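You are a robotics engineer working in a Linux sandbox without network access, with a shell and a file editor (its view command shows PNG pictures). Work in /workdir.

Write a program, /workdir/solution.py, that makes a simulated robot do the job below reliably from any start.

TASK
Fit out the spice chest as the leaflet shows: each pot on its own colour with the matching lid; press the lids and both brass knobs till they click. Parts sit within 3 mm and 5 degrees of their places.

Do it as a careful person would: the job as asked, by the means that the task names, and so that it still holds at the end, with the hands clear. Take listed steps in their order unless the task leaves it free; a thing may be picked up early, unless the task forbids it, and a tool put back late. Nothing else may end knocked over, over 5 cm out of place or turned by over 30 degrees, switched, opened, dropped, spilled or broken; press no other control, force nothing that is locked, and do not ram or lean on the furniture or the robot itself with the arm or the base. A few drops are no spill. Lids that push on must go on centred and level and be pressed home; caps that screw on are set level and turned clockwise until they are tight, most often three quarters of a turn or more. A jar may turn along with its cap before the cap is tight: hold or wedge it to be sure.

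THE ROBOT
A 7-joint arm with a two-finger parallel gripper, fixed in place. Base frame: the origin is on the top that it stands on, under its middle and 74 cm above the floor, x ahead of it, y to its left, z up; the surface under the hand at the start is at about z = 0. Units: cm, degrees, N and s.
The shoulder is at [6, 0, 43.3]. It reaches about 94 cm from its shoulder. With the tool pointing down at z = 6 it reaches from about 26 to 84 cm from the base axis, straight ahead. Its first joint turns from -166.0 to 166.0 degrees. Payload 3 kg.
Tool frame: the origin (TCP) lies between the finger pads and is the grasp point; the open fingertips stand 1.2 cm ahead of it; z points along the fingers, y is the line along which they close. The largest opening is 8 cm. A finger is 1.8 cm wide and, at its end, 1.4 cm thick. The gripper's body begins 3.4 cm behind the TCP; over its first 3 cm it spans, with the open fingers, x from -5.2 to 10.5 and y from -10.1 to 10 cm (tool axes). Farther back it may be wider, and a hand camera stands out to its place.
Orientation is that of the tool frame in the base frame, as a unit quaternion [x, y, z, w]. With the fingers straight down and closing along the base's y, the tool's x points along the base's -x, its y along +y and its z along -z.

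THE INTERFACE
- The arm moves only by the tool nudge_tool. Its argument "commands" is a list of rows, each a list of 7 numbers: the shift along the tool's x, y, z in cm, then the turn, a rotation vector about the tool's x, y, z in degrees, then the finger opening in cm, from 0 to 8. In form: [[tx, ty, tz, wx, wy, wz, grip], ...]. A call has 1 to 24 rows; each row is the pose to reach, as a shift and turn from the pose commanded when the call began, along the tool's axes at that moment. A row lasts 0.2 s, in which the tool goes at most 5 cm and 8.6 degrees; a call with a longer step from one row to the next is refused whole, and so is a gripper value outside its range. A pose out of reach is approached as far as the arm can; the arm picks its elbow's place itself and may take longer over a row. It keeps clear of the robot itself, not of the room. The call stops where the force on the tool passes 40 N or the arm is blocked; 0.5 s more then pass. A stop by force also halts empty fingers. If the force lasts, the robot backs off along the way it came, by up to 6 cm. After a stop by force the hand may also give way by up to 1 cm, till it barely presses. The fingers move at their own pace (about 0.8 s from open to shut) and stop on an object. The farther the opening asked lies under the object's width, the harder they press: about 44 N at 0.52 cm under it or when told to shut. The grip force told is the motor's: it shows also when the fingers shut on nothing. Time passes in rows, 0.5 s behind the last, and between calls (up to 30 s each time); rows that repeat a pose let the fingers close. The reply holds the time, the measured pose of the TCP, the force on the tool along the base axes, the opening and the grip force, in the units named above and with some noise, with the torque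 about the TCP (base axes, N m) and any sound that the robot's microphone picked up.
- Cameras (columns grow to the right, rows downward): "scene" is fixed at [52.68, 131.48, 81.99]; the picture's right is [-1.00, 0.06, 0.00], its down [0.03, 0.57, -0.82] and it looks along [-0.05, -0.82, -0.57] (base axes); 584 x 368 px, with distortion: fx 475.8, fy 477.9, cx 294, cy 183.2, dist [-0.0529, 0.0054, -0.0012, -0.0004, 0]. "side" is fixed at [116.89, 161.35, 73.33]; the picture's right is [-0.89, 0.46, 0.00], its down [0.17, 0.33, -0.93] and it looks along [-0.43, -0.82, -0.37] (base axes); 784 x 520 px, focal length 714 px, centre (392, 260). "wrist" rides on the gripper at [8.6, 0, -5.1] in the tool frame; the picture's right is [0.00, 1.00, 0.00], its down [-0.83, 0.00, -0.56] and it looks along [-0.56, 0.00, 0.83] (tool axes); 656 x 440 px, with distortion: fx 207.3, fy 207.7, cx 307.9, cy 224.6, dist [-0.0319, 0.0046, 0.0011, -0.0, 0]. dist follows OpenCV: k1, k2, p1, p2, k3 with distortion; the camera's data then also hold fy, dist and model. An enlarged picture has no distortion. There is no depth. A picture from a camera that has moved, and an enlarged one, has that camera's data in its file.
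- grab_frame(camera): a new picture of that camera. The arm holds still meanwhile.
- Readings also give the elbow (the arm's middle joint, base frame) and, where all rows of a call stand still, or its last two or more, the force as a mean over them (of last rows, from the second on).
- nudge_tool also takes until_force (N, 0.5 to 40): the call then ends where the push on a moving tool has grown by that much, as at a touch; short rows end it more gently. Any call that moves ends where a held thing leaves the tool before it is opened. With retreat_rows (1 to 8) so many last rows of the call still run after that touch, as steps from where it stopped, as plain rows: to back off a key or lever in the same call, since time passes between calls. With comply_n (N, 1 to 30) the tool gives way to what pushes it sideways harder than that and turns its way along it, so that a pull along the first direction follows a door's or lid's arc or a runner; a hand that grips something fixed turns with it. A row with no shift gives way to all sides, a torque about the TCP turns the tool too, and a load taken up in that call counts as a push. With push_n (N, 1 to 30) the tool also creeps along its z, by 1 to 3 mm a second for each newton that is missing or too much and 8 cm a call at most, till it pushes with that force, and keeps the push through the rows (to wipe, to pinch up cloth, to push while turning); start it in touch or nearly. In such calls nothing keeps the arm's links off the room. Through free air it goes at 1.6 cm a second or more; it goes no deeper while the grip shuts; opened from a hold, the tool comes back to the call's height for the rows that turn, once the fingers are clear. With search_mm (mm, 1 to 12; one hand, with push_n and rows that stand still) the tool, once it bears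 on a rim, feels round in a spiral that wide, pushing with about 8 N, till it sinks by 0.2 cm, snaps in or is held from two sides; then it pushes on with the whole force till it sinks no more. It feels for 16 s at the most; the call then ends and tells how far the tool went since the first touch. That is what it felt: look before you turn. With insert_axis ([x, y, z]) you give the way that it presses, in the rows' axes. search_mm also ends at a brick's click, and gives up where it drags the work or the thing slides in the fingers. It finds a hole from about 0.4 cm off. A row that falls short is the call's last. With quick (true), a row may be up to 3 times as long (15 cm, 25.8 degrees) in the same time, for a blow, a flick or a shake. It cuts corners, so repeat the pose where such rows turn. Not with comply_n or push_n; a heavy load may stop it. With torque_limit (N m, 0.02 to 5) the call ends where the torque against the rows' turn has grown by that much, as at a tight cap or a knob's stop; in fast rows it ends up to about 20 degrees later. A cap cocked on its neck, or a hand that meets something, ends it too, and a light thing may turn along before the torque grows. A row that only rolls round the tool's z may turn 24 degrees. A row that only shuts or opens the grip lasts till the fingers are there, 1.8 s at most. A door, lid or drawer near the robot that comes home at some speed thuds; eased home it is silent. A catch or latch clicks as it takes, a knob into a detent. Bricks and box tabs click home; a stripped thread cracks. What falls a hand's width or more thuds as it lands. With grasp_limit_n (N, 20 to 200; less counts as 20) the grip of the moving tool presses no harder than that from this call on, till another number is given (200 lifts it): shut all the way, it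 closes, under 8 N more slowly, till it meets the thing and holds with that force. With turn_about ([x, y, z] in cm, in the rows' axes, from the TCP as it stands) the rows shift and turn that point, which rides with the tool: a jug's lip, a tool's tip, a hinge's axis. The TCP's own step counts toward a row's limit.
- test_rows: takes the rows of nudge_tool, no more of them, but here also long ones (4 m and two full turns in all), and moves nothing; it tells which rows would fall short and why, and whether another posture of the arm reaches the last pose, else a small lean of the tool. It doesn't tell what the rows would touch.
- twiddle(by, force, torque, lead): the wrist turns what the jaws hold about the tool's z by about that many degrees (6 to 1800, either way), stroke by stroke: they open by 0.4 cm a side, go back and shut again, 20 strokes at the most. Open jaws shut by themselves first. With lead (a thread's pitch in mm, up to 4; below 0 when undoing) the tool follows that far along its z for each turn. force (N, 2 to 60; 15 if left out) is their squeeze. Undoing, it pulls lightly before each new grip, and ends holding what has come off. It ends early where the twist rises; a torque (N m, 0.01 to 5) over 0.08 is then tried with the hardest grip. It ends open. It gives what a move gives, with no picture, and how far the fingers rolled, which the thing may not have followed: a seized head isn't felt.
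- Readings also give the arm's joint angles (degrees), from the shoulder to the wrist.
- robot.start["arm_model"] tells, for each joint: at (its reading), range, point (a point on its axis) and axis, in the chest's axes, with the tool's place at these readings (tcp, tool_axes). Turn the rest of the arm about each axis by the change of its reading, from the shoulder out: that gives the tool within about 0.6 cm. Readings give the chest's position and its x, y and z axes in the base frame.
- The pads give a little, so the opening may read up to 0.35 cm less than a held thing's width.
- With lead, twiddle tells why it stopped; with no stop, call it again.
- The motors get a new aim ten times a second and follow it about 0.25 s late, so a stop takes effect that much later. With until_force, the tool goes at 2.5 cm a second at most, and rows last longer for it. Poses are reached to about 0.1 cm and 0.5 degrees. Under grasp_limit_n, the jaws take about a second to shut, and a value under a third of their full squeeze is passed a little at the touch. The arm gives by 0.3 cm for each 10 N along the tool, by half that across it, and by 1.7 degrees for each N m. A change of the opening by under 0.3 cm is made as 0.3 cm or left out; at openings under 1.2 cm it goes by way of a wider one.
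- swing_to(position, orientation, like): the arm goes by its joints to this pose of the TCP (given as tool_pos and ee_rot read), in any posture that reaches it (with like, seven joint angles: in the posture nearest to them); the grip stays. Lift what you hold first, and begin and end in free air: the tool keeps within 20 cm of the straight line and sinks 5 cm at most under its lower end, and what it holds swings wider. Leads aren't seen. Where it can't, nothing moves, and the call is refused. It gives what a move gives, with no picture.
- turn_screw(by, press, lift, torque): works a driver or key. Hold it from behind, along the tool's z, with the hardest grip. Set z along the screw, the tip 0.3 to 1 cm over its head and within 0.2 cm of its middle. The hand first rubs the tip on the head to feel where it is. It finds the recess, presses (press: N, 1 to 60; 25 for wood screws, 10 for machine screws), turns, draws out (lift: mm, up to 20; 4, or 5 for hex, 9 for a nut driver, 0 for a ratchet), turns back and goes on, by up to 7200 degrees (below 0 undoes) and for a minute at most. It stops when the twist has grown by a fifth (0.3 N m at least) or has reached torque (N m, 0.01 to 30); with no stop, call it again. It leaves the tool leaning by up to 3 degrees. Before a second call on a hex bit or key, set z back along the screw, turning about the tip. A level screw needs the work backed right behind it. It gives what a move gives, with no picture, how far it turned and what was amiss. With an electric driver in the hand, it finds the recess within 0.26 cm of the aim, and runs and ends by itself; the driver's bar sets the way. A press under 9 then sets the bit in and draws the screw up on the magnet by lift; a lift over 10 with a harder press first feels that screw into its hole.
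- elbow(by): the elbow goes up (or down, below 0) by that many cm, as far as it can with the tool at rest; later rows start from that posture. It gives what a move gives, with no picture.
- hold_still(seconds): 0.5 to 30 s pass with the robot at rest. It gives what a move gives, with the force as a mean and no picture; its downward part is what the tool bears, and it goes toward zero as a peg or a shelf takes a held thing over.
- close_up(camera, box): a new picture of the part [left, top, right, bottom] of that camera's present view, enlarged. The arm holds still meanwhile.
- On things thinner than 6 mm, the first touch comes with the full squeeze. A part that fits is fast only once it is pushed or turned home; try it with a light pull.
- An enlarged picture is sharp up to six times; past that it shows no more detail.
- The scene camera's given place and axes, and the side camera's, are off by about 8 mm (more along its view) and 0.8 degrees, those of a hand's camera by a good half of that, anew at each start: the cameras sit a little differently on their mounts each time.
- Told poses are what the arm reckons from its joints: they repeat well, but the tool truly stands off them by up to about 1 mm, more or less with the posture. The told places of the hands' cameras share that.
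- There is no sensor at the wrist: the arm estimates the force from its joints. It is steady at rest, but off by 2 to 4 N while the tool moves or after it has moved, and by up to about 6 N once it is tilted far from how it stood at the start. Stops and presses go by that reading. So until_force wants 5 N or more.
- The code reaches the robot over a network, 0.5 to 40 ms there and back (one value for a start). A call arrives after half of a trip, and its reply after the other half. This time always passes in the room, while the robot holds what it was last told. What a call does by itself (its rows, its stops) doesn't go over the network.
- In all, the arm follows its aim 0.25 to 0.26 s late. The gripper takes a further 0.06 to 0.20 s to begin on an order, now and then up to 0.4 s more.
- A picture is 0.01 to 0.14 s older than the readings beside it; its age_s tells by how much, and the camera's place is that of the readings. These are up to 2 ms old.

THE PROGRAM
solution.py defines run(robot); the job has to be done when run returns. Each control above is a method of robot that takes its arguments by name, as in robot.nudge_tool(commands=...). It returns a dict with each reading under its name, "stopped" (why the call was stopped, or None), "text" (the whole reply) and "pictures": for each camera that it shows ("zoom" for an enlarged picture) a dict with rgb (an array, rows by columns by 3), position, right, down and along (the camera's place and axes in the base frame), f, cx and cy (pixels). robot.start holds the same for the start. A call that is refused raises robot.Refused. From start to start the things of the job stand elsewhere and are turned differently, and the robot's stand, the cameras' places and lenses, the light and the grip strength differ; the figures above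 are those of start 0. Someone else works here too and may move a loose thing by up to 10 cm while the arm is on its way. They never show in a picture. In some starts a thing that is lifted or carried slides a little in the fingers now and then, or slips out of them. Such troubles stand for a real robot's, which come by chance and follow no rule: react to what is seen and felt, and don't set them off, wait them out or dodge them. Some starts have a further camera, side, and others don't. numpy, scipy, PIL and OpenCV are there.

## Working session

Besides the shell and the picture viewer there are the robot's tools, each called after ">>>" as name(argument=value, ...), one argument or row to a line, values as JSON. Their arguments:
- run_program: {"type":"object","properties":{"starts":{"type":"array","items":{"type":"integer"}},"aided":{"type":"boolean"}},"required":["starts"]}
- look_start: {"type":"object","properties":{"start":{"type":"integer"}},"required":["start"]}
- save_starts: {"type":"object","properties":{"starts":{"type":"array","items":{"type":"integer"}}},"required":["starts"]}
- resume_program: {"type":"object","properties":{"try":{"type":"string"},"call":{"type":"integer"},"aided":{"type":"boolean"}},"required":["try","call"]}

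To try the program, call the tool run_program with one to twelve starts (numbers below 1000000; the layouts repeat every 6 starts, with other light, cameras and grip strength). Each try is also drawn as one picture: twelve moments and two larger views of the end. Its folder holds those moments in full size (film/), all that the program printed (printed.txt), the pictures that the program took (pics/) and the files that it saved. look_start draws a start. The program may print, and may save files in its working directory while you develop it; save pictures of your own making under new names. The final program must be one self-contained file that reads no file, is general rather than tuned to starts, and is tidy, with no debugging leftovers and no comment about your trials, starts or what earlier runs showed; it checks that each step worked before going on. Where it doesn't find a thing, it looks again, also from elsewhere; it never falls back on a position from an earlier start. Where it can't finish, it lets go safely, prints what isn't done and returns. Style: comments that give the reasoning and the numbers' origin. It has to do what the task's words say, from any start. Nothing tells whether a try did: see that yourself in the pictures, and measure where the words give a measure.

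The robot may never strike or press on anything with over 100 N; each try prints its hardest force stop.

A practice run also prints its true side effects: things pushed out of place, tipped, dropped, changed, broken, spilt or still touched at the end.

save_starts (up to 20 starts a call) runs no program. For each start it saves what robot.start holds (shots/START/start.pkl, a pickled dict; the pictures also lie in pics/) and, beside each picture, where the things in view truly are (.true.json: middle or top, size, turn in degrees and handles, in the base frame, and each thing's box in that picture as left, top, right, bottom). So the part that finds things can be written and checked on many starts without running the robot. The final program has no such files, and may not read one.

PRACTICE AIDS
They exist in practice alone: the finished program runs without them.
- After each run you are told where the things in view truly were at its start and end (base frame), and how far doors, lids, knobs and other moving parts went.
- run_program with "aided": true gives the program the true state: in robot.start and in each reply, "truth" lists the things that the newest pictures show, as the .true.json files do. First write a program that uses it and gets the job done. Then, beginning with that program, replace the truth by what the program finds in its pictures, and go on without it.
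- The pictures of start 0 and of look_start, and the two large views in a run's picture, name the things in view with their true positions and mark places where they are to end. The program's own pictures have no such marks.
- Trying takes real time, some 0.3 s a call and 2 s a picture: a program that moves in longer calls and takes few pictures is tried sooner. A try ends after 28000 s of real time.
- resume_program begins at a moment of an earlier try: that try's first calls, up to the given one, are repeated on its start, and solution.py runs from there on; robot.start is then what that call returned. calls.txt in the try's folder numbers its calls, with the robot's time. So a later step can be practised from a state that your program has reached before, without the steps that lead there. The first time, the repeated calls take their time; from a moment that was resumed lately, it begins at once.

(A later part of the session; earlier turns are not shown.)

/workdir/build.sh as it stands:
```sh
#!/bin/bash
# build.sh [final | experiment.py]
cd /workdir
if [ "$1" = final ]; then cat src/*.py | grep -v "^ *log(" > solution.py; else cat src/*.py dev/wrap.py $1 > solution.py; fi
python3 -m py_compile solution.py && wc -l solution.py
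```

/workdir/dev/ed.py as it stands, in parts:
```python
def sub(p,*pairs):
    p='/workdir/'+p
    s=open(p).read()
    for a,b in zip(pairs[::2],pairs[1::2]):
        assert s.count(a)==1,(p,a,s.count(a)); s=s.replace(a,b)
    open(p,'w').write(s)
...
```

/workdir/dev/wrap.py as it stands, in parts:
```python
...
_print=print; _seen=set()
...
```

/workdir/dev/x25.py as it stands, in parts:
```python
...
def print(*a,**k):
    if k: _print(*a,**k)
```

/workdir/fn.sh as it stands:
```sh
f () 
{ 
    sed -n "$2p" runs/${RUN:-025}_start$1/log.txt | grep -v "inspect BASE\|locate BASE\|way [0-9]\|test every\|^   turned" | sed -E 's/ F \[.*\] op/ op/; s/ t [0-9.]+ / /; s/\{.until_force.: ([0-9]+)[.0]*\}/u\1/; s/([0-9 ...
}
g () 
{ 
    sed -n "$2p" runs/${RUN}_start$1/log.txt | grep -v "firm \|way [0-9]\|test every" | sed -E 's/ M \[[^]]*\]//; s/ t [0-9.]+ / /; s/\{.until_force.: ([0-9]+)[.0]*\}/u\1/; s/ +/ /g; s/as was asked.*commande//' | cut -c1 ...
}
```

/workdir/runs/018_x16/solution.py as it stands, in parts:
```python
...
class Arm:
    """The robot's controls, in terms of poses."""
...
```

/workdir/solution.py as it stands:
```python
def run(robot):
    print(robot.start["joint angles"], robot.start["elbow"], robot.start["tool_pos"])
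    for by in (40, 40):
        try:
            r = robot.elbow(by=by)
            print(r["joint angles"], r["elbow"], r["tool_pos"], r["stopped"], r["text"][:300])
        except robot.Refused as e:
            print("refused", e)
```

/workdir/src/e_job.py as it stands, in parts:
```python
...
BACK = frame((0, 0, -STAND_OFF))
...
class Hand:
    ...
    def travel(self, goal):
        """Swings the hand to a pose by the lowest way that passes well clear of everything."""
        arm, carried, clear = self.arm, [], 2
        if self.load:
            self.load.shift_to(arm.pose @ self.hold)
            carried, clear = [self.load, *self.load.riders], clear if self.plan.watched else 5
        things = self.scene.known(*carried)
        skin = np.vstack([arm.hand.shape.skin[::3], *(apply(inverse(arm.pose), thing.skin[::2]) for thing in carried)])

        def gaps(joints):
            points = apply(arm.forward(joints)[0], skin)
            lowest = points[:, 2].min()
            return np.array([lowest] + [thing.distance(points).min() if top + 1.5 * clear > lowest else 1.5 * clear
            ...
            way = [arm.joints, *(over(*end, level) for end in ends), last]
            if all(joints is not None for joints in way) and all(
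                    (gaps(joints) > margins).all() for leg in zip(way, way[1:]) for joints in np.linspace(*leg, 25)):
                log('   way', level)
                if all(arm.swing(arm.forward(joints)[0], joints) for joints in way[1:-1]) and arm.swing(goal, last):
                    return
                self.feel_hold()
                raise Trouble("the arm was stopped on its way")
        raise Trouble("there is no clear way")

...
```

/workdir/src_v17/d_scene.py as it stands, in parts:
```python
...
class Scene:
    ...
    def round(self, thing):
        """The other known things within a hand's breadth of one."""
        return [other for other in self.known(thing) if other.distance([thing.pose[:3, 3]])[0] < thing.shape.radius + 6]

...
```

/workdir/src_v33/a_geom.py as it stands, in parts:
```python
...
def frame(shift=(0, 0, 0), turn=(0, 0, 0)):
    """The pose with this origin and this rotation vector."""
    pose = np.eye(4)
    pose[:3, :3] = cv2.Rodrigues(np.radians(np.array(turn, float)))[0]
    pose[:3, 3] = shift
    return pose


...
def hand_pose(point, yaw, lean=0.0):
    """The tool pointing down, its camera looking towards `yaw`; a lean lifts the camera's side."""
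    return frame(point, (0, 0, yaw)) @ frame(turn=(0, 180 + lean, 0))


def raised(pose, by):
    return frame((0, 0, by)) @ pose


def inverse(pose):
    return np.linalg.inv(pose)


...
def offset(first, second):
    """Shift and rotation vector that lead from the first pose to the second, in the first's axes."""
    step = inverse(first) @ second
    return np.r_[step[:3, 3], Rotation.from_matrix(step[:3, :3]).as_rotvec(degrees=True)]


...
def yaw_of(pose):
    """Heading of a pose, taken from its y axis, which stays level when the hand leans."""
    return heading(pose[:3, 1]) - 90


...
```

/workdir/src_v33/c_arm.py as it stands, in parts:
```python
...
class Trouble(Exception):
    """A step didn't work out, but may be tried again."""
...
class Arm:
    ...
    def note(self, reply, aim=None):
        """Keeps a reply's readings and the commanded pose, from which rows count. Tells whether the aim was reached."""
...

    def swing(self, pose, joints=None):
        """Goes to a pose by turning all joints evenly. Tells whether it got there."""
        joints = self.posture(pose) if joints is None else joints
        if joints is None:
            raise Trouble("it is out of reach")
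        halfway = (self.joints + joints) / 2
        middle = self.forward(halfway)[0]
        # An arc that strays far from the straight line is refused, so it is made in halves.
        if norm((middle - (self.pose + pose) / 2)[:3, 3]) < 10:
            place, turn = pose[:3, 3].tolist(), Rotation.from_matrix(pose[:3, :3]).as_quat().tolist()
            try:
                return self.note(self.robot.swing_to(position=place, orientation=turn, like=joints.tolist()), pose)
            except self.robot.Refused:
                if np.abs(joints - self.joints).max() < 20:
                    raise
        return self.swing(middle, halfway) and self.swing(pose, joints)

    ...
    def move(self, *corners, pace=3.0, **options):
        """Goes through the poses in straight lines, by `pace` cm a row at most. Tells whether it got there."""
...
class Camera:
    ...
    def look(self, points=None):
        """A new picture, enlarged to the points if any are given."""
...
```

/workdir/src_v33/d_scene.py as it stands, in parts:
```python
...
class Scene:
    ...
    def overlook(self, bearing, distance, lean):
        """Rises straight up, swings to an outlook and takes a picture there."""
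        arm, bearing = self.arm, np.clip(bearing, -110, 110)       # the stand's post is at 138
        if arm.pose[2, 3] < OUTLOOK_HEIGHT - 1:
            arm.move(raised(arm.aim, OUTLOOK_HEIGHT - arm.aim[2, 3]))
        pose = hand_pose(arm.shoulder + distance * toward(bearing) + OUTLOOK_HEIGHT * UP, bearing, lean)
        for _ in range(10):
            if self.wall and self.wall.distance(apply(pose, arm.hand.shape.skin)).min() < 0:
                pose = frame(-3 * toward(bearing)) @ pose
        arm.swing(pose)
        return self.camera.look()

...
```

>>> resume_program(
  try="034_start58",
  call=604,
)

```text
start 58: the program ran to its end; ended at 962 s after 2 calls; force stops 0; side effects: sc knob0 is still touched; picture: runs/035_start58/film.png
truly, at the start (base frame, cm): teak chest base middle [48.8, 20.3, 3.0], turned -135.0 degrees; long divider middle [42.1, -13.3, 2.1], turned -145.0 degrees; short divider middle [37.5, -6.7, 2.1], turned -145.0 degrees; short divider middle [39.8, -10.0, 2.1], turned -145.0 degrees; brown spice pot middle [77.8, 45.0, 2.5], turned -119.0 degrees; red spice pot middle [73.4, 36.2, 2.5], turned -104.0 degrees; yellow spice pot middle [53.2, 41.7, 2.5], turned -144.0 degrees; green spice pot middle [59.4, 37.9, 2.5], turned -135.0 degrees; black spice pot middle [67.0, 41.4, 2.5], turned -138.0 degrees; chest cover middle [63.3, 10.5, 3.9], turned -139.0 degrees; white spice pot middle [64.1, 50.7, 2.5], turned -134.0 degrees; red pot lid middle [18.6, 14.1, 1.1], turned -167.0 degrees; brown pot lid middle [35.6, 26.7, 1.1], turned -168.0 degrees; white pot lid middle [32.6, 0.2, 1.1], turned -131.0 degrees; green pot lid middle [24.9, 3.1, 1.1], turned -113.0 degrees; black pot lid middle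 [39.3, 4.2, 1.1], turned -132.0 degrees
truly, at the end (base frame, cm): teak chest base middle [48.8, 20.3, 3.0], turned -135.0 degrees; long divider middle [48.8, 20.3, 3.6], turned -135.0 degrees; short divider middle [51.1, 22.7, 3.6], turned -45.0 degrees; short divider middle [46.5, 18.1, 3.6], turned -45.0 degrees; brown spice pot middle [46.6, 13.5, 4.5], turned 61.0 degrees; red spice pot middle [55.7, 22.6, 4.5], turned -134.0 degrees; yellow spice pot middle [51.2, 18.1, 4.5], turned 156.0 degrees; green spice pot middle [46.5, 22.7, 4.5], turned -120.0 degrees; black spice pot middle [41.9, 18.1, 4.5], turned -79.0 degrees; chest cover middle [48.8, 20.3, 8.1], turned -135.0 degrees; white spice pot middle [51.2, 27.3, 4.5], turned -133.0 degrees; red pot lid middle [55.7, 22.6, 7.5], turned -166.0 degrees; brown pot lid middle [46.6, 13.5, 7.5], turned -79.0 degrees; white pot lid middle [51.2, 27.3, 7.5], turned -85.0 degrees; green pot lid middle [46.5, 22.7, 7.5], turned -84.0 degrees; black pot lid middle [41.9, 18.1, 7.5], turned -131.0 degrees
[-67.2, 81.3, 53.8, 145.6, -68.2, 90.8, 55.1] [24.5, -26.9, 43.31] [21.14, 7.69, 6.31]
[-2.7, 36.7, 17.3, 152.2, -12.3, 47.8, 14.6] [31.29, 1.19, 63.9] [21.08, 7.76, 6.3] None time_s: 961.3
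tool_pos: [21.08, 7.76, 6.3]
ee_rot: [-0.115, 0.884, -0.06, -0.449]
force: [-1.4, -0.2, -2.4]
moment: [-0.32, -0.2, -0.09]
opening: 1.68
gripper_force: 35.7
joint angles: [-2.7, 36.7, 17.3, 152.2, -12.3, 47.8, 14.6]
elbow: [31.29, 1.19, 63.9]
out of reach, approached as far as the arm 
[6.4, 35.3, 11.1, 152.4, -4.7, 47.0, 8.8] [30.52, 4.31, 64.41] [21.1, 7.74, 6.29] None time_s: 962.3
tool_pos: [21.1, 7.74, 6.29]
ee_rot: [-0.115, 0.884, -0.06, -0.449]
force: [-1.2, -1.1, -1.9]
moment: [-0.21, -0.16, -0.23]
opening: 1.68
gripper_force: 36.1
joint angles: [6.4, 35.3, 11.1, 152.4, -4.7, 47.0, 8.8]
elbow: [30.52, 4.31, 64.41]
out of reach, approached as far as the arm c
```

```bash
cd /workdir/dev; python3 - <<'EOF'
from ed import *
sub('../src/c_arm.py','''    def swing(self, pose, joints=None):''','''    def raise_elbow(self):
        """Near its stand the arm may fold the elbow out sideways, and a swing from there would dip."""
        if abs(self.joints[2]) > 20:
            self.note(self.robot.elbow(by=40))     # more than the upper arm's length: as far as it goes

    def swing(self, pose, joints=None):''')
sub('../src/d_scene.py','''        arm.swing(pose)
        return self.camera.look()''','''        arm.raise_elbow()
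        arm.swing(pose)
        return self.camera.look()''')
sub('../src/e_job.py','''        arm, carried, clear = self.arm, [], 2
''','''        arm, carried, clear = self.arm, [], 2
        arm.raise_elbow()
''','''        raise Trouble("there is no clear way")''','''        self.planner.failed.append(goal @ inverse(BACK))
        raise Trouble("there is no clear way")''')
EOF
cd ..; ./build.sh; grep -n "def fit_held" -A42 src/b_vision.py | sed -n 1,90p; for s in 53 54 55 57 61; do echo == $s; grep -n "divider it has slid" runs/034_start$s/log.txt | cut -c1-100; done
```

```text
2036 solution.py
351:def fit_held(view, shape, pose, others):
352-    """The pose of a part in the fingers, and whether it has slid or tipped from the given one."""
353-    tool = view.hand.pose
354-    pads = upright(*apply(tool, (0, 0, 0.5)), yaw_of(tool))
355-    firm = best_fit(view, shape, pose, (0.08, 0.1, 0.05, 0.3, 0.3, 1), 0.2, others, pads)
356-    give = (0.5, 0.2, 0.5, 2, 8, 3)
357-    fits = [fit(view, shape, pads @ frame((0, 0, -drop), (0, pitch, 0)) @ inverse(pads) @ pose, give, 0.3, others, pads)
358-            for drop in (-0.3, 0, 0.3, 0.6, 0.9) for pitch in (0, -5, 5, -11, 11, -18, 18, -26, 26)]
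359-    fits.sort(key=lambda found: -found.score)
360-    loose = best(fit(view, shape, found.pose, give, 0.15, others, pads) for found in fits[:5])
361-    # Along the sight line a small part is seen poorly, so it has to fit clearly better to count as slid.
362-    slid = loose.score > max(firm.score + 0.08, PLAIN) and loose.shown > 0.3
363-    log('   firm %.2f %.2f loose %.2f %.2f' % (firm[1:] + loose[1:]), 'v%d' % view.n, 'SLID' * int(slid))
364-    return (loose if slid else firm).pose, slid
365-
366-
367-def wood_end(view, pose, start, due):
368-    """Where the plain wood of a divider's top stops: at the first sharp edge from `start` on, else at `due`."""
369-    xs = np.linspace(start, due + 4 * np.sign(due), 3000)
370-    points = apply(pose, np.outer(xs, (1, 0, 0)) + DIVIDER_HEIGHT * UP)
371-    way = np.cumsum(norm(np.gradient(view.project(points), axis=0), axis=1) * view.shows(points))
372-    picks = np.searchsorted(way, np.arange(0.5, way[-1], 0.5))         # two to a pixel
373-    if len(picks) < 8:
374-        return due
375-    colours = np.mean([view.colours(points[picks] + y * pose[:3, 1]) for y in np.linspace(-0.15, 0.15, 21)], axis=0)
376-    # Taking off the slope at a coarser scale leaves out soft shadows.
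377-    fine, coarse = (norm(np.gradient(cv2.GaussianBlur(np.log(colours[None] + 25), (0, 0), blur)[0], axis=0), axis=1)
378-                    for blur in (2, 12))
379-    slope = 2 * (fine - coarse)
380-    peaks = (slope >= np.roll(slope, 1)) & (slope > np.roll(slope, -1)) & (slope > 0.03)
381-    return xs[picks[peaks.argmax()]] if peaks.any() else due
382-
383-
384:def fit_held_divider(look, shape, pose, eye):
385-    """The pose of a divider in the fingers, and whether it has slid or tipped from the given one.
386-
387-    The camera is just over its near end and sees only its top; each end gets a picture of its own.
388-    The top's width roughly tells the near end's height. The sight line to the far end (or notch)
389-    is flat: if that seems farther off than it can be, it stands higher.
390-    """
391-    given, sign = pose, np.sign(apply(inverse(pose), eye)[0])
392-    near, far = sign * np.array([9.85, -3.0] if shape is LONG else [6.6, -6.6])
393-    top = upright(0, 0, DIVIDER_HEIGHT)
394-    near_view, far_view = (look(apply(pose @ top, [(x - 1, 0, 0), (x + 1, 0, 0)])) for x in (near - 0.5 * sign, far))
395-    near_part, far_part = upright(near - sign, 0), upright(far + sign, 0)
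396-
397-    seen = best(fit(near_view, STRETCH, pose @ near_part @ upright(0, y), (0.001, 0.2, 1, 0.001, 0.001, 0.001), 0.15)
398-                for y in (0, -0.15, 0.15, -0.3, 0.3))
399-    _, aside, higher = offset(pose @ near_part, seen.pose)[:3]
400-    _, eye_y, eye_z = apply(inverse(pose @ top), eye)
401-    pose = pose @ upright(0, eye_y + (aside - eye_y) * eye_z / (eye_z - higher))
402-    pose = pose @ upright(wood_end(near_view, pose, near - 1.5 * sign, near) - near, 0)
403-    end = pose @ upright(near, 0)
404-    swung = [end @ upright(0, 0, 0, yaw) @ upright(-near, 0) @ far_part for yaw in (0, -0.7, 0.7, -1.4, 1.4)]
405-    seen = best(fit(far_view, STRETCH, start, (0.001,) * 5 + (1,), 0.2, pivot=end) for start in swung)
406-    pose = seen.pose @ inverse(far_part)
407-
408-    behind_pads = apply(far_view.hand.pose, (-1.5, 0, -0.2))
409-    (eye_x, _, eye_z), (pads_x, _, pads_z) = apply(inverse(pose @ top), [eye, behind_pads])
410-    seeming = wood_end(far_view, pose, eye_x + (pads_x - eye_x) * eye_z / (eye_z - pads_z), far)
411-    rise = eye_z * (seeming - far) / (seeming - eye_x)
412-    log('   near %.2f far %.2f score %.2f' % (higher, rise, seen.score), 'v%d' % near_view.n)
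413-    # In a firm hold the ends' heights read true to 5 mm and 1 mm, its place to 2 mm and its turn to 0.3 degrees.
414-    along, *_, turn = offset(given, pose)
415-    slid = (np.abs([higher, rise, along, turn]) > (0.9, 0.15, 0.4, 0.8)).any()
416-    return raised(pose, np.clip(rise, -0.15, 0.5)), slid
== 53
122:TROUBLE first short divider it has slid in the fingers (53.76 -16.19 8.33 y82.1 l0.3) 0.42
== 54
60:TROUBLE long divider it has slid in the fingers (50.13 20.71 14.14 y41.9 l-0.0) 0.42
== 55
62:TROUBLE long divider it has slid in the fingers (39.48 -20.43 14.20 y1.1 l-0.2) 0.47
== 57
81:TROUBLE long divider it has slid in the fingers (48.23 20.92 7.70 y41.0 l-0.3) 0.44
== 61
119:TROUBLE long divider it has slid in the fingers (40.13 -20.45 7.20 y1.1 l0.1) 0.44
156:TROUBLE long divider it has slid in the fingers (40.05 -20.55 14.25 y1.1 l0.0) 0.41
188:TROUBLE long divider it has slid in the fingers (2.10 -40.91 10.01 y-28.7 l0.3) 0.37Traceback (most recent call last):
  File "<stdin>", line 2, in <module>
  File "/workdir/dev/ed.py", line 3, in sub
    s=open(p).read()
      ~~~~^^^
FileNotFoundError: [Errno 2] No such file or directory: '/workdir/../src/c_arm.py'
```

```bash
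cd /workdir/dev; cat ed.py; python3 - <<'EOF'
from ed import *
sub('src/c_arm.py','''    def swing(self, pose, joints=None):''','''    def raise_elbow(self):
        """Near its stand the arm may fold the elbow out sideways, and a swing from there would dip."""
        if abs(self.joints[2]) > 20:
            self.note(self.robot.elbow(by=40))     # more than the upper arm's length: as far as it goes

    def swing(self, pose, joints=None):''')
sub('src/d_scene.py','''        arm.swing(pose)
        return self.camera.look()''','''        arm.raise_elbow()
        arm.swing(pose)
        return self.camera.look()''')
sub('src/e_job.py','''        arm, carried, clear = self.arm, [], 2
''','''        arm, carried, clear = self.arm, [], 2
        arm.raise_elbow()
''','''        raise Trouble("there is no clear way")''','''        self.planner.failed.append(goal @ inverse(BACK))
        raise Trouble("there is no clear way")''')
EOF
cd ..; ./build.sh; for p in 53:122 54:60 55:62 57:81 61:119 61:156 61:188; do s=${p%:*}; n=${p#*:}; echo == $s; sed -n "$((n-30)),${n}p" runs/034_start$s/log.txt | grep "^   near\|HOLD\|LEDGE" | tail -6 | cut -c1-100; done
```

```text
def sub(p,*pairs):
    p='/workdir/'+p
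    s=open(p).read()
    for a,b in zip(pairs[::2],pairs[1::2]):
        assert s.count(a)==1,(p,a,s.count(a)); s=s.replace(a,b)
    open(p,'w').write(s)
def between(p,a,b,new):
    p='/workdir/'+p
    s=open(p).read(); i=s.index(a); j=s.index(b,i+1) if b else len(s)
    open(p,'w').write(s[:i]+new+s[j:])
2044 solution.py
== 53
   near -0.70 far 0.10 score 0.83 v68
HOLD [ 0.03 -0.07 -0.17 -0.    0.   -0.04] (53.66 -19.09 12.47 y82.18 t0.3)
   near -0.65 far 0.11 score 0.92 v71
HOLD [ 0.03 -0.1  -0.18  0.    0.    0.08] (53.47 -19.10 5.56 y82.05 t0.2)
   near -0.64 far 0.15 score 0.91 v73
HOLD [ 0.04 -0.08 -0.22  0.    0.    0.08] (53.45 -19.01 5.57 y82.06 t0.3)
== 54
   near -0.04 far -0.00 score 0.91 v43
HOLD [ 0.02  0.07  0.    0.    0.   -0.07] (49.25 -13.98 0.48 y35.81 t0.1)
   near -0.13 far 0.02 score 0.93 v45
HOLD [ 0.04  0.07 -0.02  0.    0.   -0.02] (49.23 -13.97 7.50 y35.77 t0.1)
   near -0.07 far -0.24 score 0.82 v47
HOLD [-0.03  0.11  0.15  0.    0.   -0.13] (50.66 21.31 10.99 y42.07 t0.3)
== 55
   near -0.06 far -0.03 score 0.83 v44
HOLD [-0.03 -0.06  0.03 -0.    0.   -0.04] (21.15 -41.28 0.49 y2.68 t3.8)
   near -0.04 far -0.01 score 0.90 v46
HOLD [-0.01 -0.05  0.04 -0.    0.   -0.08] (21.18 -41.22 7.44 y2.72 t3.8)
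   near 0.02 far -0.30 score 0.71 v48
HOLD [-0.2  -0.03  0.18  0.    0.   -0.09] (40.78 -20.42 11.03 y-178.77 t0.4)
== 57
LEDGE 1.8 0.18
   near 1.06 far -0.28 score 0.89 v55
HOLD [ 0.01  0.07  0.21  0.    0.   -0.15] (47.99 20.80 2.89 y41.01 t0.2)
LEDGE -0.2 1.16
   near 0.99 far -0.29 score 0.64 v57
HOLD [ 0.06  0.08  0.21  0.    0.   -0.03] (48.05 20.87 4.49 y40.99 t0.3)
== 61
LEDGE 1.8 0.16
   near -0.65 far 0.33 score 0.88 v68
HOLD [-0.04  0.06 -0.3   0.    0.    0.31] (40.39 -20.43 3.27 y0.84 t0.5)
LEDGE -0.2 1.53
   near -0.73 far 0.31 score 0.78 v70
HOLD [ 0.    0.05 -0.28  0.    0.    0.14] (40.58 -20.38 4.48 y1.00 t0.3)
== 61
   near -0.03 far 0.01 score 0.91 v78
HOLD [ 0.01  0.08 -0.01 -0.    0.    0.07] (2.48 -40.93 0.01 y-29.14 t0.2)
   near -0.12 far -0.07 score 0.89 v80
HOLD [ 0.01  0.15  0.06  0.    0.   -0.22] (2.49 -40.94 6.98 y-28.97 t0.2)
   near -0.33 far -0.36 score 0.71 v82
HOLD [-0.06  0.04  0.14  0.    0.    0.1 ] (40.57 -20.50 11.11 y1.05 t0.1)
== 61
   near -0.05 far 0.00 score 0.90 v90
HOLD [ 0.05  0.06 -0.   -0.    0.    0.09] (2.58 -41.10 -0.01 y-28.69 t0.3)
   near -0.97 far -0.74 score 0.56 v92
HOLD [-0.04  0.15  0.15 -0.    0.   -0.24] (2.61 -41.01 6.86 y-28.47 t0.3)
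```

```bash
cd /workdir; export RUN=034; . ./fn.sh; g 57 52,81 140; echo; g 61 55,119 140 | grep -v "^ #.*nudge [0-9]* u15"
```

```text
 near -0.07 far -0.06 score 0.89 v44
HOLD [-0.01 0.08 0.06 0. 0. 0.07] (41.65 -13.63 0.47 y44.08 t0.3)
 #64 nudge 5 (41.74 -13.58 10.54 y44.2 l-0.2) F [1.0, -1.8, -0.8] op 0.44 25.9 
 near -0.10 far -0.03 score 0.94 v46
HOLD [0.04 0.1 0.09 0. 0. 0.19] (41.56 -13.63 7.45 y43.97 t0.2)
 #67 swing 0 (48.24 20.86 14.25 y41.8 l-0.0) F [-0.3, -0.7, 0.4] op 0.44 25.1 [ 27 22 0 142 0 16 -15] 
 near 0.03 far 0.00 score 0.93 v48
HOLD [0.01 0.07 0.06 0. 0. 0.12] (48.09 20.81 11.19 y41.72 t0.3)
 fit v50 locate BASE (48.01 20.80 -0.05 y40.86 t0.0) s0.91 v0.81 d [-0.01 0.02 0. 0. -0. -0.42]
 #71 nudge 1 (48.23 20.86 14.24 y41.5 l-0.1) F [0.0, -1.1, -0.6] op 0.44 26.0 
 #72 nudge 13 u15 (48.15 20.87 8.03 y40.9 l0.1) F [0.1, -0.6, 1.8] op 0.44 26.5 
 #73 nudge 6 u15 (48.13 20.85 7.52 y40.9 l0.1) F [0.9, -0.9, 1.4] op 0.44 26.3 
 near 0.05 far -0.02 score 0.68 v51
HOLD [-0. 0.06 0.09 0. 0. 0.06] (48.00 20.80 4.43 y40.80 t0.2)
MISS 0.019 [ 0.01 0. -2.48 0.21 -0.08 0.06]
 #76 nudge 10 u9 (48.20 20.89 7.00 y41.0 l0.4) F [0.7, 0.2, 3.0] op 0.44 26.3 
 near 0.10 far -0.08 score 0.91 v53
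HOLD [0.01 0.08 0.14 0. 0. 0.14] (48.03 20.84 3.86 y40.83 t0.5)
LEDGE 1.8 0.18
 #79 nudge 8 u9 (48.15 20.84 6.10 y40.9 l0.1) F [-0.8, 0.6, 3.6] op 0.44 25.8 row 7: touch d pos 
 near 1.06 far -0.28 score 0.89 v55
HOLD [ 0.01 0.07 0.21 0. 0. -0.15] (47.99 20.80 2.89 y41.01 t0.2)
LEDGE -0.2 1.16
 #82 nudge 4 (48.16 20.85 8.02 y40.9 l0.1) F [-0.8, -0.3, -2.2] op 0.44 26.2 
 #83 nudge 1 u15 (48.21 20.91 8.13 y41.0 l-0.3) F [0.2, -0.6, -2.0] op 0.44 26.2 
 #84 nudge 7 u15 (48.23 20.92 7.70 y41.0 l-0.3) F [0.5, 0.0, 0.1] op 0.44 26.4 
 near 0.99 far -0.29 score 0.64 v57
HOLD [ 0.06 0.08 0.21 0. 0. -0.03] (48.05 20.87 4.49 y40.99 t0.3)
TROUBLE long divider it has slid in the fingers (48.23 20.92 7.70 y41.0 l-0.3) 0.44

 #65 swing 0 (39.98 -20.42 14.23 y1.4 l-0.1) F [-2.5, -1.1, -0.3] op 0.44 29.3 [-32 16 1 155 0 9 -33] 
 near -0.00 far 0.04 score 0.95 v45
HOLD [ 0.01 0.05 -0.01 0. 0. 0.1 ] (40.44 -20.35 11.24 y1.28 t0.2)
 fit v47 locate BASE (40.45 -20.40 0.02 y1.06 t0.0) s0.92 v0.81 d [ 0.03 0.02 -0.01 0. -0. -0.02]
 #69 nudge 1 (39.98 -20.43 14.22 y1.4 l-0.1) F [-2.5, -1.2, -0.9] op 0.44 28.9 
 near 0.08 far 0.02 score 0.94 v48
HOLD [ 0.05 0.05 0.01 -0. 0. 0.05] (40.42 -20.40 4.56 y1.32 t0.2)
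MISS 0.057 [ 0.02 -0.01 -2.54 -0.11 0.12 -0.26]
 near 0.04 far -0.00 score 0.91 v50
HOLD [ 0.05 0.05 0.03 -0. 0. 0.08] (40.47 -20.38 4.50 y0.83 t0.4)
MISS 0.068 [-0.01 -0.02 -2.48 0.11 -0.34 0.23]
 near 0.08 far 0.01 score 0.95 v52
HOLD [0.05 0.05 0.02 0. 0. 0.08] (40.41 -20.42 4.45 y0.84 t0.2)
MISS 0.061 [ 0.03 0.01 -2.43 -0.11 0.12 0.22]
 near 0.05 far 0.00 score 0.93 v54
HOLD [ 0.07 0.05 0.03 -0. 0. 0.04] (40.48 -20.38 4.57 y1.33 t0.2)
MISS 0.080 [-0.04 -0.03 -2.55 -0.11 0.12 -0.27]
 #86 nudge 11 u9 (40.09 -20.44 6.99 y1.4 l-0.6) F [-2.3, 0.6, 3.8] op 0.44 29.1 
 near -0.05 far 0.06 score 0.90 v56
HOLD [ 0.05 0.04 -0.03 -0. 0. -0.04] (40.53 -20.40 4.03 y1.41 t0.6)
LEDGE 1.8 0.30
 #89 nudge 2 (40.08 -20.43 7.63 y1.4 l-0.1) F [-2.9, 0.3, -0.7] op 0.44 28.9 
 near -0.02 far 0.07 score 0.91 v58
HOLD [ 0.03 0.06 -0.04 -0. 0. 0.05] (40.51 -20.38 4.50 y0.87 t0.2)
MISS 0.055 [ 0.01 -0.02 -2.48 0.12 0.11 0.19]
 near -0.03 far 0.07 score 0.92 v60
HOLD [ 0.04 0.06 -0.04 -0. 0. 0.07] (40.55 -20.42 4.53 y0.85 t0.2)
MISS 0.064 [-0.03 0.03 -2.51 0.12 0.11 0.21]
 near -0.04 far 0.06 score 0.91 v62
HOLD [ 0.02 0.02 -0.03 -0. 0. 0.07] (40.50 -20.43 4.53 y1.31 t0.4)
MISS 0.075 [ 0.04 0.02 -2.51 -0.12 -0.34 -0.25]
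 near -0.03 far 0.05 score 0.93 v64
HOLD [ 0.04 0.07 -0.02 -0. 0. 0.05] (40.48 -20.43 4.53 y1.32 t0.4)
MISS 0.081 [ 0.03 0.03 -2.51 0.23 0.34 -0.27]
 #106 nudge 11 u9 (40.00 -20.50 6.81 y1.3 l-0.6) F [-4.4, 0.1, 4.7] op 0.44 29.1 
 near -0.02 far 0.09 score 0.87 v66
HOLD [ 0.05 0.06 -0.06 -0. 0. 0.07] (40.44 -20.44 3.88 y1.19 t0.6)
LEDGE 1.8 0.16
 #109 nudge 7 u9 (39.87 -20.49 5.96 y1.1 l-0.5) F [-3.2, 0.3, 2.7] op 0.44 28.9 row 7: touch d pos 
 near -0.65 far 0.33 score 0.88 v68
HOLD [-0.04 0.06 -0.3 0. 0. 0.31] (40.39 -20.43 3.27 y0.84 t0.5)
LEDGE -0.2 1.53
 #112 nudge 4 (40.08 -20.41 7.48 y1.1 l0.0) F [-1.3, -0.1, -2.6] op 0.44 28.7 
 near -0.73 far 0.31 score 0.78 v70
HOLD [ 0. 0.05 -0.28 0. 0. 0.14] (40.58 -20.38 4.48 y1.00 t0.3)
TROUBLE long divider it has slid in the fingers (40.13 -20.45 7.20 y1.1 l0.1) 0.44
```

```bash
cd /workdir; python3 - <<'EOF'
import re,glob
for d in sorted(glob.glob('runs/034_*'))+sorted(glob.glob('runs/027_*')):
    cur=None; out=[]
    for l in open(d+'/log.txt'):
        if l.startswith('PLAN'): cur=l
        if cur and 'long divider' in cur:
            if l.startswith('MISS'):
                v=[float(x) for x in re.findall(r'-?\d+\.\d*',l)]; out.append('%.2f/%.2f'%(v[2],v[6]))
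            if l.startswith('LEDGE'): out.append('L'+l.split()[2])
            if l.startswith('TROUBLE'): out.append('T')
    print(d[-2:],' '.join(out)[:230])
EOF
```

```text
52 0.06/-0.24 -0.01/0.27 -0.00/-0.09 L0.09 L0.22
53 -0.04/-0.13 -0.04/-0.13 0.06/0.29 0.00/-0.23 L-0.03 L0.21
54 T -0.01/0.15 0.01/0.16 -0.02/-0.36 0.01/0.17 L0.08 L0.23
55 T -0.02/0.10 -0.00/0.11 L0.07 L0.17
56 0.05/-0.17 -0.10/0.33 0.04/-0.22 -0.05/-0.22 L-0.02 L0.20
57 0.00/0.06 L0.18 L1.16 T 0.03/-0.01 L0.08 L0.19
58 0.01/-0.13 L-0.01 L0.21
59 0.00/-0.10 L0.01 L0.17
60 -0.00/-0.17 L0.02 L0.21
61 -0.01/-0.26 -0.02/0.23 0.01/0.22 -0.03/-0.27 L0.30 -0.02/0.19 0.03/0.21 0.02/-0.25 0.03/-0.27 L0.16 L1.53 T T T 0.07/-0.03 0.04/-0.03 L0.00 L0.21
62 -0.01/-0.12 L0.02 L0.26
63 0.01/0.20 0.00/0.19 0.00/-0.31 0.02/0.21 L0.11 L0.28
28 -0.01/-0.25 0.01/0.28 -0.06/-0.23 0.02/0.27 L-0.03 L0.19
29 -0.00/0.03 L0.10 L0.20
30 0.03/-0.17 -0.04/0.38 -0.03/-0.13 0.00/-0.15 L-0.06 L0.20
31 0.03/-0.22 -0.07/0.27 0.09/-0.10 -0.07/-0.10 L0.00 L0.23
32 -0.04/-0.05 0.01/-0.03 L0.08 L0.11
33 -0.03/-0.12 -0.00/-0.11 0.03/0.37 0.01/-0.14 L-0.01 L0.21
34 0.03/-0.26 -0.02/0.24 -0.01/0.24 -0.03/-0.26 L0.07 L0.22
35 0.00/0.03 L0.04 L0.23
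36 0.02/-0.26 -0.04/0.24 0.02/0.24 -0.02/-0.25 L0.09 L0.21
37 -0.06/0.06 0.07/0.06 -0.01/-0.25 -0.00/0.21 L0.09 L0.21
38 0.00/-0.21 -0.04/0.29 -0.00/-0.19 L-0.03 L0.20
39 -0.03/-0.26 0.03/0.21 0.03/0.22 -0.03/-0.28 L0.07 L0.27
```

```bash
cd /workdir; cat > dev/x26.py <<'EOF'
def _run(robot):
    arm=Arm(robot); rng=np.random.default_rng(0)
    for place,yaw in (((40,-20,32),1),((48,21,32),41)):
        home=hand_pose(place,yaw,0); arm.swing(home)
        for roll,reps in ((0,2),(1,2),(2,2),(4,2),(-2,2),(2,4)):
            E=[]
            for k in range(10):
                pose=arm.pose@frame(rng.uniform(-.05,.05,3),(0,0,rng.uniform(-.3,.3))); pose=hand_pose((*pose[:2,3],32),yaw_of(pose),0)
                if arm.move(raised(pose,0.5)@frame(turn=(0,0,roll)),pace=.5,until_force=15): arm.move(*[pose]*reps,pace=.1,until_force=15)
                arm.aim=arm.pose; E.append(offset(pose,arm.pose))
            _print(roll,reps,np.mean(E,0),np.std(E,0))
EOF
./build.sh dev/x26.py
```

```text
2055 solution.py
```

>>> run_program(
  starts=[0],
  aided=true,
)

```text
start 0: the program ran to its end; ended at 337 s after 242 calls; force stops 0; side effects: none; picture: runs/036_start0/film.png
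truly, at the start (base frame, cm): teak chest base middle [50.6, 21.3, 3.0], turned -138.0 degrees; long divider middle [49.4, -14.1, 2.1], turned -144.0 degrees; short divider middle [44.7, -7.6, 2.1], turned -144.0 degrees; short divider middle [47.0, -10.8, 2.1], turned -144.0 degrees; brown spice pot middle [83.3, 31.0, 2.5], turned -164.0 degrees; red spice pot middle [76.9, 23.7, 2.5], turned -171.0 degrees; yellow spice pot middle [59.3, 40.9, 2.5], turned -132.0 degrees; green spice pot middle [68.7, 30.7, 2.5], turned -132.0 degrees; black spice pot middle [67.2, 43.1, 2.5], turned -133.0 degrees; chest cover middle [63.6, 7.5, 3.9], turned -134.0 degrees; white spice pot middle [57.6, 54.1, 2.5], turned -165.0 degrees; red pot lid middle [21.1, 0.2, 1.1], turned -111.0 degrees; brown pot lid middle [29.5, 23.9, 1.1], turned -163.0 degrees; white pot lid middle [30.0, -2.4, 1.1], turned -136.0 degrees; green pot lid middle [26.7, 6.8, 1.1], turned -140.0 degrees; black pot lid middle [37.3, 5.7, 1.1], turned -169.0 degrees
truly, at the end (base frame, cm): teak chest base middle [50.6, 21.3, 3.0], turned -138.0 degrees; long divider middle [49.4, -14.1, 2.1], turned -144.0 degrees; short divider middle [44.7, -7.6, 2.1], turned -144.0 degrees; short divider middle [47.0, -10.8, 2.1], turned -144.0 degrees; brown spice pot middle [83.3, 31.0, 2.5], turned -164.0 degrees; red spice pot middle [76.9, 23.7, 2.5], turned -171.0 degrees; yellow spice pot middle [59.3, 40.9, 2.5], turned -132.0 degrees; green spice pot middle [68.7, 30.7, 2.5], turned -132.0 degrees; black spice pot middle [67.2, 43.1, 2.5], turned -133.0 degrees; chest cover middle [63.6, 7.5, 3.9], turned -134.0 degrees; white spice pot middle [57.6, 54.1, 2.5], turned -165.0 degrees; red pot lid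 middle [21.1, 0.2, 1.1], turned -111.0 degrees; brown pot lid middle [29.5, 23.9, 1.1], turned -163.0 degrees; white pot lid middle [30.0, -2.4, 1.1], turned -136.0 degrees; green pot lid middle [26.7, 6.8, 1.1], turned -140.0 degrees; black pot lid middle [37.3, 5.7, 1.1], turned -169.0 degrees
0 2 [ 0.   -0.   -0.   -0.01  0.01  0.01] [0.03 0.04 0.04 0.25 0.19 0.17]
1 2 [ 0.    0.    0.   -0.01 -0.01 -0.01] [0.02 0.04 0.04 0.22 0.25 0.16]
2 2 [-0.   -0.   -0.    0.02  0.   -0.  ] [0.04 0.04 0.02 0.14 0.24 0.17]
4 2 [ 0.    0.01  0.   -0.02 -0.    0.01] [0.02 0.04 0.04 0.16 0.27 0.16]
-2 2 [ 0.   -0.    0.    0.05 -0.   -0.02] [0.02 0.04 0.03 0.19 0.28 0.23]
2 4 [-0.   -0.   -0.   -0.03  0.02  0.02] [0.02 0.04 0.04 0.21 0.22 0.17]
0 2 [ 0.01 -0.    0.   -0.03  0.   -0.01] [0.06 0.03 0.02 0.2  0.14 0.2 ]
1 2 [-0.    0.    0.    0.03  0.01  0.01] [0.04 0.03 0.04 0.14 0.14 0.21]
2 2 [-0.    0.   -0.01 -0.    0.    0.02] [0.03 0.03 0.03 0.   0.   0.18]
4 2 [-0.   -0.01  0.   -0.    0.01  0.02] [0.04 0.03 0.06 0.03 0.08 0.24]
-2 2 [ 0.    0.   -0.    0.01 -0.03 -0.04] [0.03 0.02 0.03 0.09 0.22 0.22]
2 4 [-0.   -0.    0.    0.01  0.    0.03] [0.01 0.03 0.03 0.2  0.18 0.12]
```

```bash
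cd /workdir; cat > dev/x26.py <<'EOF'
def _run(robot):
    arm=Arm(robot); rng=np.random.default_rng(0)
    for place,yaw in (((40,-20,32),1),((48,21,32),41)):
        home=hand_pose(place,yaw,0); arm.swing(home)
        for roll in (0,2):
            E=[];H=[];C=[]
            for k in range(12):
                c=rng.uniform(-.3,.3); C.append(c)
                pose=arm.aim@frame((*rng.uniform(-.05,.05,2),0),(0,0,c))
                if arm.move(raised(pose,0.5)@frame(turn=(0,0,roll)),pace=.5,until_force=15): arm.move(pose,pose,pace=.1,until_force=15)
                E.append(offset(pose,arm.pose))
                arm.move(raised(pose,-.3),pace=.07,until_force=9); H.append(offset(raised(pose,-.3),arm.pose))
                arm.move(pose)
            E=np.array(E);H=np.array(H)
            _print(roll,'cmd',np.array(C)); _print(' yaw',E[:,5],E.mean(0),E.std(0)); _print(' then',H[:,5],H.mean(0),H.std(0),(H-E).std(0))
EOF
./build.sh dev/x26.py
```

```text
2059 solution.py
```

>>> run_program(
  starts=[0],
  aided=true,
)

```text
start 0: the program ran to its end; ended at 247 s after 194 calls; force stops 0; side effects: none; picture: runs/037_start0/film.png
truly, at the start (base frame, cm): teak chest base middle [50.6, 21.3, 3.0], turned -138.0 degrees; long divider middle [49.4, -14.1, 2.1], turned -144.0 degrees; short divider middle [44.7, -7.6, 2.1], turned -144.0 degrees; short divider middle [47.0, -10.8, 2.1], turned -144.0 degrees; brown spice pot middle [83.3, 31.0, 2.5], turned -164.0 degrees; red spice pot middle [76.9, 23.7, 2.5], turned -171.0 degrees; yellow spice pot middle [59.3, 40.9, 2.5], turned -132.0 degrees; green spice pot middle [68.7, 30.7, 2.5], turned -132.0 degrees; black spice pot middle [67.2, 43.1, 2.5], turned -133.0 degrees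; chest cover middle [63.6, 7.5, 3.9], turned -134.0 degrees; white spice pot middle [57.6, 54.1, 2.5], turned -165.0 degrees; red pot lid middle [21.1, 0.2, 1.1], turned -111.0 degrees; brown pot lid middle [29.5, 23.9, 1.1], turned -163.0 degrees; white pot lid middle [30.0, -2.4, 1.1], turned -136.0 degrees; green pot lid middle [26.7, 6.8, 1.1], turned -140.0 degrees; black pot lid middle [37.3, 5.7, 1.1], turned -169.0 degrees
truly, at the end (base frame, cm): teak chest base middle [50.6, 21.3, 3.0], turned -138.0 degrees; long divider middle [49.4, -14.1, 2.1], turned -144.0 degrees; short divider middle [44.7, -7.6, 2.1], turned -144.0 degrees; short divider middle [47.0, -10.8, 2.1], turned -144.0 degrees; brown spice pot middle [83.3, 31.0, 2.5], turned -164.0 degrees; red spice pot middle [76.9, 23.7, 2.5], turned -171.0 degrees; yellow spice pot middle [59.3, 40.9, 2.5], turned -132.0 degrees; green spice pot middle [68.7, 30.7, 2.5], turned -132.0 degrees; black spice pot middle [67.2, 43.1, 2.5], turned -133.0 degrees; chest cover middle [63.6, 7.5, 3.9], turned -134.0 degrees; white spice pot middle [57.6, 54.1, 2.5], turned -165.0 degrees; red pot lid middle [21.1, 0.2, 1.1], turned -111.0 degrees; brown pot lid middle [29.5, 23.9, 1.1], turned -163.0 degrees; white pot lid middle [30.0, -2.4, 1.1], turned -136.0 degrees; green pot lid middle [26.7, 6.8, 1.1], turned -140.0 degrees; black pot lid middle [37.3, 5.7, 1.1], turned -169.0 degrees
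0 cmd [ 0.08 -0.29  0.06  0.26  0.21 -0.19 -0.12 -0.23  0.07  0.29  0.11  0.13]
 yaw [ 0.23 -0.05 -0.12  0.2  -0.02  0.18  0.3   0.06 -0.01  0.16  0.05 -0.08] [-0.02 -0.01 -0.01  0.12  0.21  0.07] [0.02 0.03 0.02 0.03 0.04 0.13]
 then [ 0.23 -0.05 -0.12  0.2  -0.02  0.18  0.3   0.06 -0.01  0.16  0.05 -0.08] [-0.04 -0.    0.01  0.12  0.21  0.07] [0.02 0.02 0.02 0.03 0.04 0.13] [0.02 0.03 0.01 0.   0.05 0.  ]
2 cmd [-0.01 -0.09  0.06  0.23 -0.25 -0.16 -0.1   0.18 -0.06  0.05 -0.18 -0.24]
 yaw [-0.19  0.01  0.18 -0.05 -0.03  0.01  0.11  0.05 -0.12 -0.17  0.24  0.01] [-0.   -0.02 -0.    0.03  0.01  0.  ] [0.02 0.02 0.02 0.05 0.03 0.13]
 then [-0.19  0.01  0.18 -0.05 -0.03  0.01  0.11  0.05 -0.12 -0.06  0.24  0.01] [ 0.   -0.03  0.01  0.03  0.01  0.01] [0.02 0.02 0.02 0.05 0.03 0.12] [0.01 0.02 0.03 0.   0.   0.03]
0 cmd [-0.04 -0.04  0.27 -0.   -0.05  0.26  0.26  0.22 -0.21  0.19  0.18  0.02]
 yaw [ 0.18  0.22 -0.05 -0.04  0.01 -0.25 -0.04 -0.26 -0.05 -0.24  0.09  0.06] [ 0.01 -0.01  0.01 -0.15  0.07 -0.03] [0.01 0.02 0.03 0.   0.   0.15]
 then [ 0.18  0.22 -0.05 -0.04  0.01 -0.25 -0.04 -0.26 -0.05 -0.24  0.09  0.06] [ 0.03 -0.01  0.   -0.15  0.07 -0.03] [0.01 0.02 0.04 0.   0.   0.15] [0.02 0.01 0.06 0.   0.   0.  ]
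2 cmd [-0.28 -0.28  0.15 -0.26 -0.09  0.04  0.23 -0.13  0.19 -0.05  0.28  0.06]
 yaw [ 0.09  0.26  0.11  0.26  0.21  0.06 -0.06  0.21 -0.12  0.18  0.27  0.11] [ 0.01 -0.01 -0.02 -0.05 -0.13  0.13] [0.02 0.02 0.02 0.06 0.08 0.12]
 then [ 0.09  0.26  0.11  0.26  0.21  0.17 -0.06  0.21 -0.12  0.18  0.27  0.11] [ 0.   -0.02  0.02 -0.06 -0.14  0.14] [0.01 0.02 0.03 0.05 0.08 0.12] [0.01 0.02 0.03 0.02 0.04 0.03]
```

```bash
cd /workdir; cat > dev/x26.py <<'EOF'
def _run(robot):
    arm=Arm(robot); rng=np.random.default_rng(0)
    for place,yaw in (((40,-20,32),1),((48,21,32),41)):
        home=hand_pose(place,yaw,0); arm.swing(home)
        for roll,pace in ((0,.1),(1.2,.1),(2,.1),(3,.1),(2,.6)):
            E=[]
            for k in range(12):
                pose=arm.aim@frame((*rng.uniform(-.05,.05,2),0),rng.uniform(-.3,.3,3))
                up=raised(pose,0.5)
                if arm.move(up@frame(turn=(0,0,roll)),up,pace=.5,until_force=15): arm.move(pose,pose,pace=pace,until_force=15)
                E.append(offset(pose,arm.pose))
            E=np.array(E)
            _print(roll,pace,E.mean(0),np.round(E.std(0)*10,2))
EOF
./build.sh dev/x26.py
```

```text
2057 solution.py
```

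>>> run_program(
  starts=[0],
  aided=true,
)

```text
start 0: the program ran to its end; ended at 337 s after 242 calls; force stops 0; side effects: none; picture: runs/038_start0/film.png
truly, at the start (base frame, cm): teak chest base middle [50.6, 21.3, 3.0], turned -138.0 degrees; long divider middle [49.4, -14.1, 2.1], turned -144.0 degrees; short divider middle [44.7, -7.6, 2.1], turned -144.0 degrees; short divider middle [47.0, -10.8, 2.1], turned -144.0 degrees; brown spice pot middle [83.3, 31.0, 2.5], turned -164.0 degrees; red spice pot middle [76.9, 23.7, 2.5], turned -171.0 degrees; yellow spice pot middle [59.3, 40.9, 2.5], turned -132.0 degrees; green spice pot middle [68.7, 30.7, 2.5], turned -132.0 degrees; black spice pot middle [67.2, 43.1, 2.5], turned -133.0 degrees; chest cover middle [63.6, 7.5, 3.9], turned -134.0 degrees; white spice pot middle [57.6, 54.1, 2.5], turned -165.0 degrees; red pot lid middle [21.1, 0.2, 1.1], turned -111.0 degrees; brown pot lid middle [29.5, 23.9, 1.1], turned -163.0 degrees; white pot lid middle [30.0, -2.4, 1.1], turned -136.0 degrees; green pot lid middle [26.7, 6.8, 1.1], turned -140.0 degrees; black pot lid middle [37.3, 5.7, 1.1], turned -169.0 degrees
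truly, at the end (base frame, cm): teak chest base middle [50.6, 21.3, 3.0], turned -138.0 degrees; long divider middle [49.4, -14.1, 2.1], turned -144.0 degrees; short divider middle [44.7, -7.6, 2.1], turned -144.0 degrees; short divider middle [47.0, -10.8, 2.1], turned -144.0 degrees; brown spice pot middle [83.3, 31.0, 2.5], turned -164.0 degrees; red spice pot middle [76.9, 23.7, 2.5], turned -171.0 degrees; yellow spice pot middle [59.3, 40.9, 2.5], turned -132.0 degrees; green spice pot middle [68.7, 30.7, 2.5], turned -132.0 degrees; black spice pot middle [67.2, 43.1, 2.5], turned -133.0 degrees; chest cover middle [63.6, 7.5, 3.9], turned -134.0 degrees; white spice pot middle [57.6, 54.1, 2.5], turned -165.0 degrees; red pot lid middle [21.1, 0.2, 1.1], turned -111.0 degrees; brown pot lid middle [29.5, 23.9, 1.1], turned -163.0 degrees; white pot lid middle [30.0, -2.4, 1.1], turned -136.0 degrees; green pot lid middle [26.7, 6.8, 1.1], turned -140.0 degrees; black pot lid middle [37.3, 5.7, 1.1], turned -169.0 degrees
0 0.1 [-0.01 -0.    0.01 -0.   -0.05  0.1 ] [0.25 0.32 0.24 1.26 1.37 0.97]
1.2 0.1 [-0.01 -0.01  0.02 -0.08 -0.    0.01] [0.25 0.24 0.31 1.43 1.33 1.1 ]
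2 0.1 [-0.01  0.01 -0.01  0.05 -0.05  0.02] [0.19 0.25 0.2  1.68 1.19 1.01]
3 0.1 [-0.03 -0.02 -0.    0.06 -0.06  0.03] [0.23 0.24 0.25 1.51 1.32 1.16]
2 0.6 [-0.05 -0.04  0.01 -0.   -0.09  0.02] [0.21 0.28 0.23 1.33 0.81 1.13]
0 0.1 [ 0.01  0.01 -0.   -0.02  0.13  0.01] [0.26 0.19 0.32 1.22 1.26 1.48]
1.2 0.1 [-0.   -0.   -0.01 -0.02 -0.04  0.06] [0.31 0.24 0.35 1.23 0.99 1.12]
2 0.1 [-0.01 -0.01  0.01 -0.08 -0.01 -0.01] [0.22 0.3  0.17 0.95 1.   1.21]
3 0.1 [-0.04 -0.02 -0.   -0.05  0.04  0.1 ] [0.25 0.26 0.25 1.54 1.39 1.1 ]
2 0.6 [-0.02 -0.03  0.01  0.03 -0.08 -0.  ] [0.24 0.17 0.21 1.09 1.67 1.23]
```

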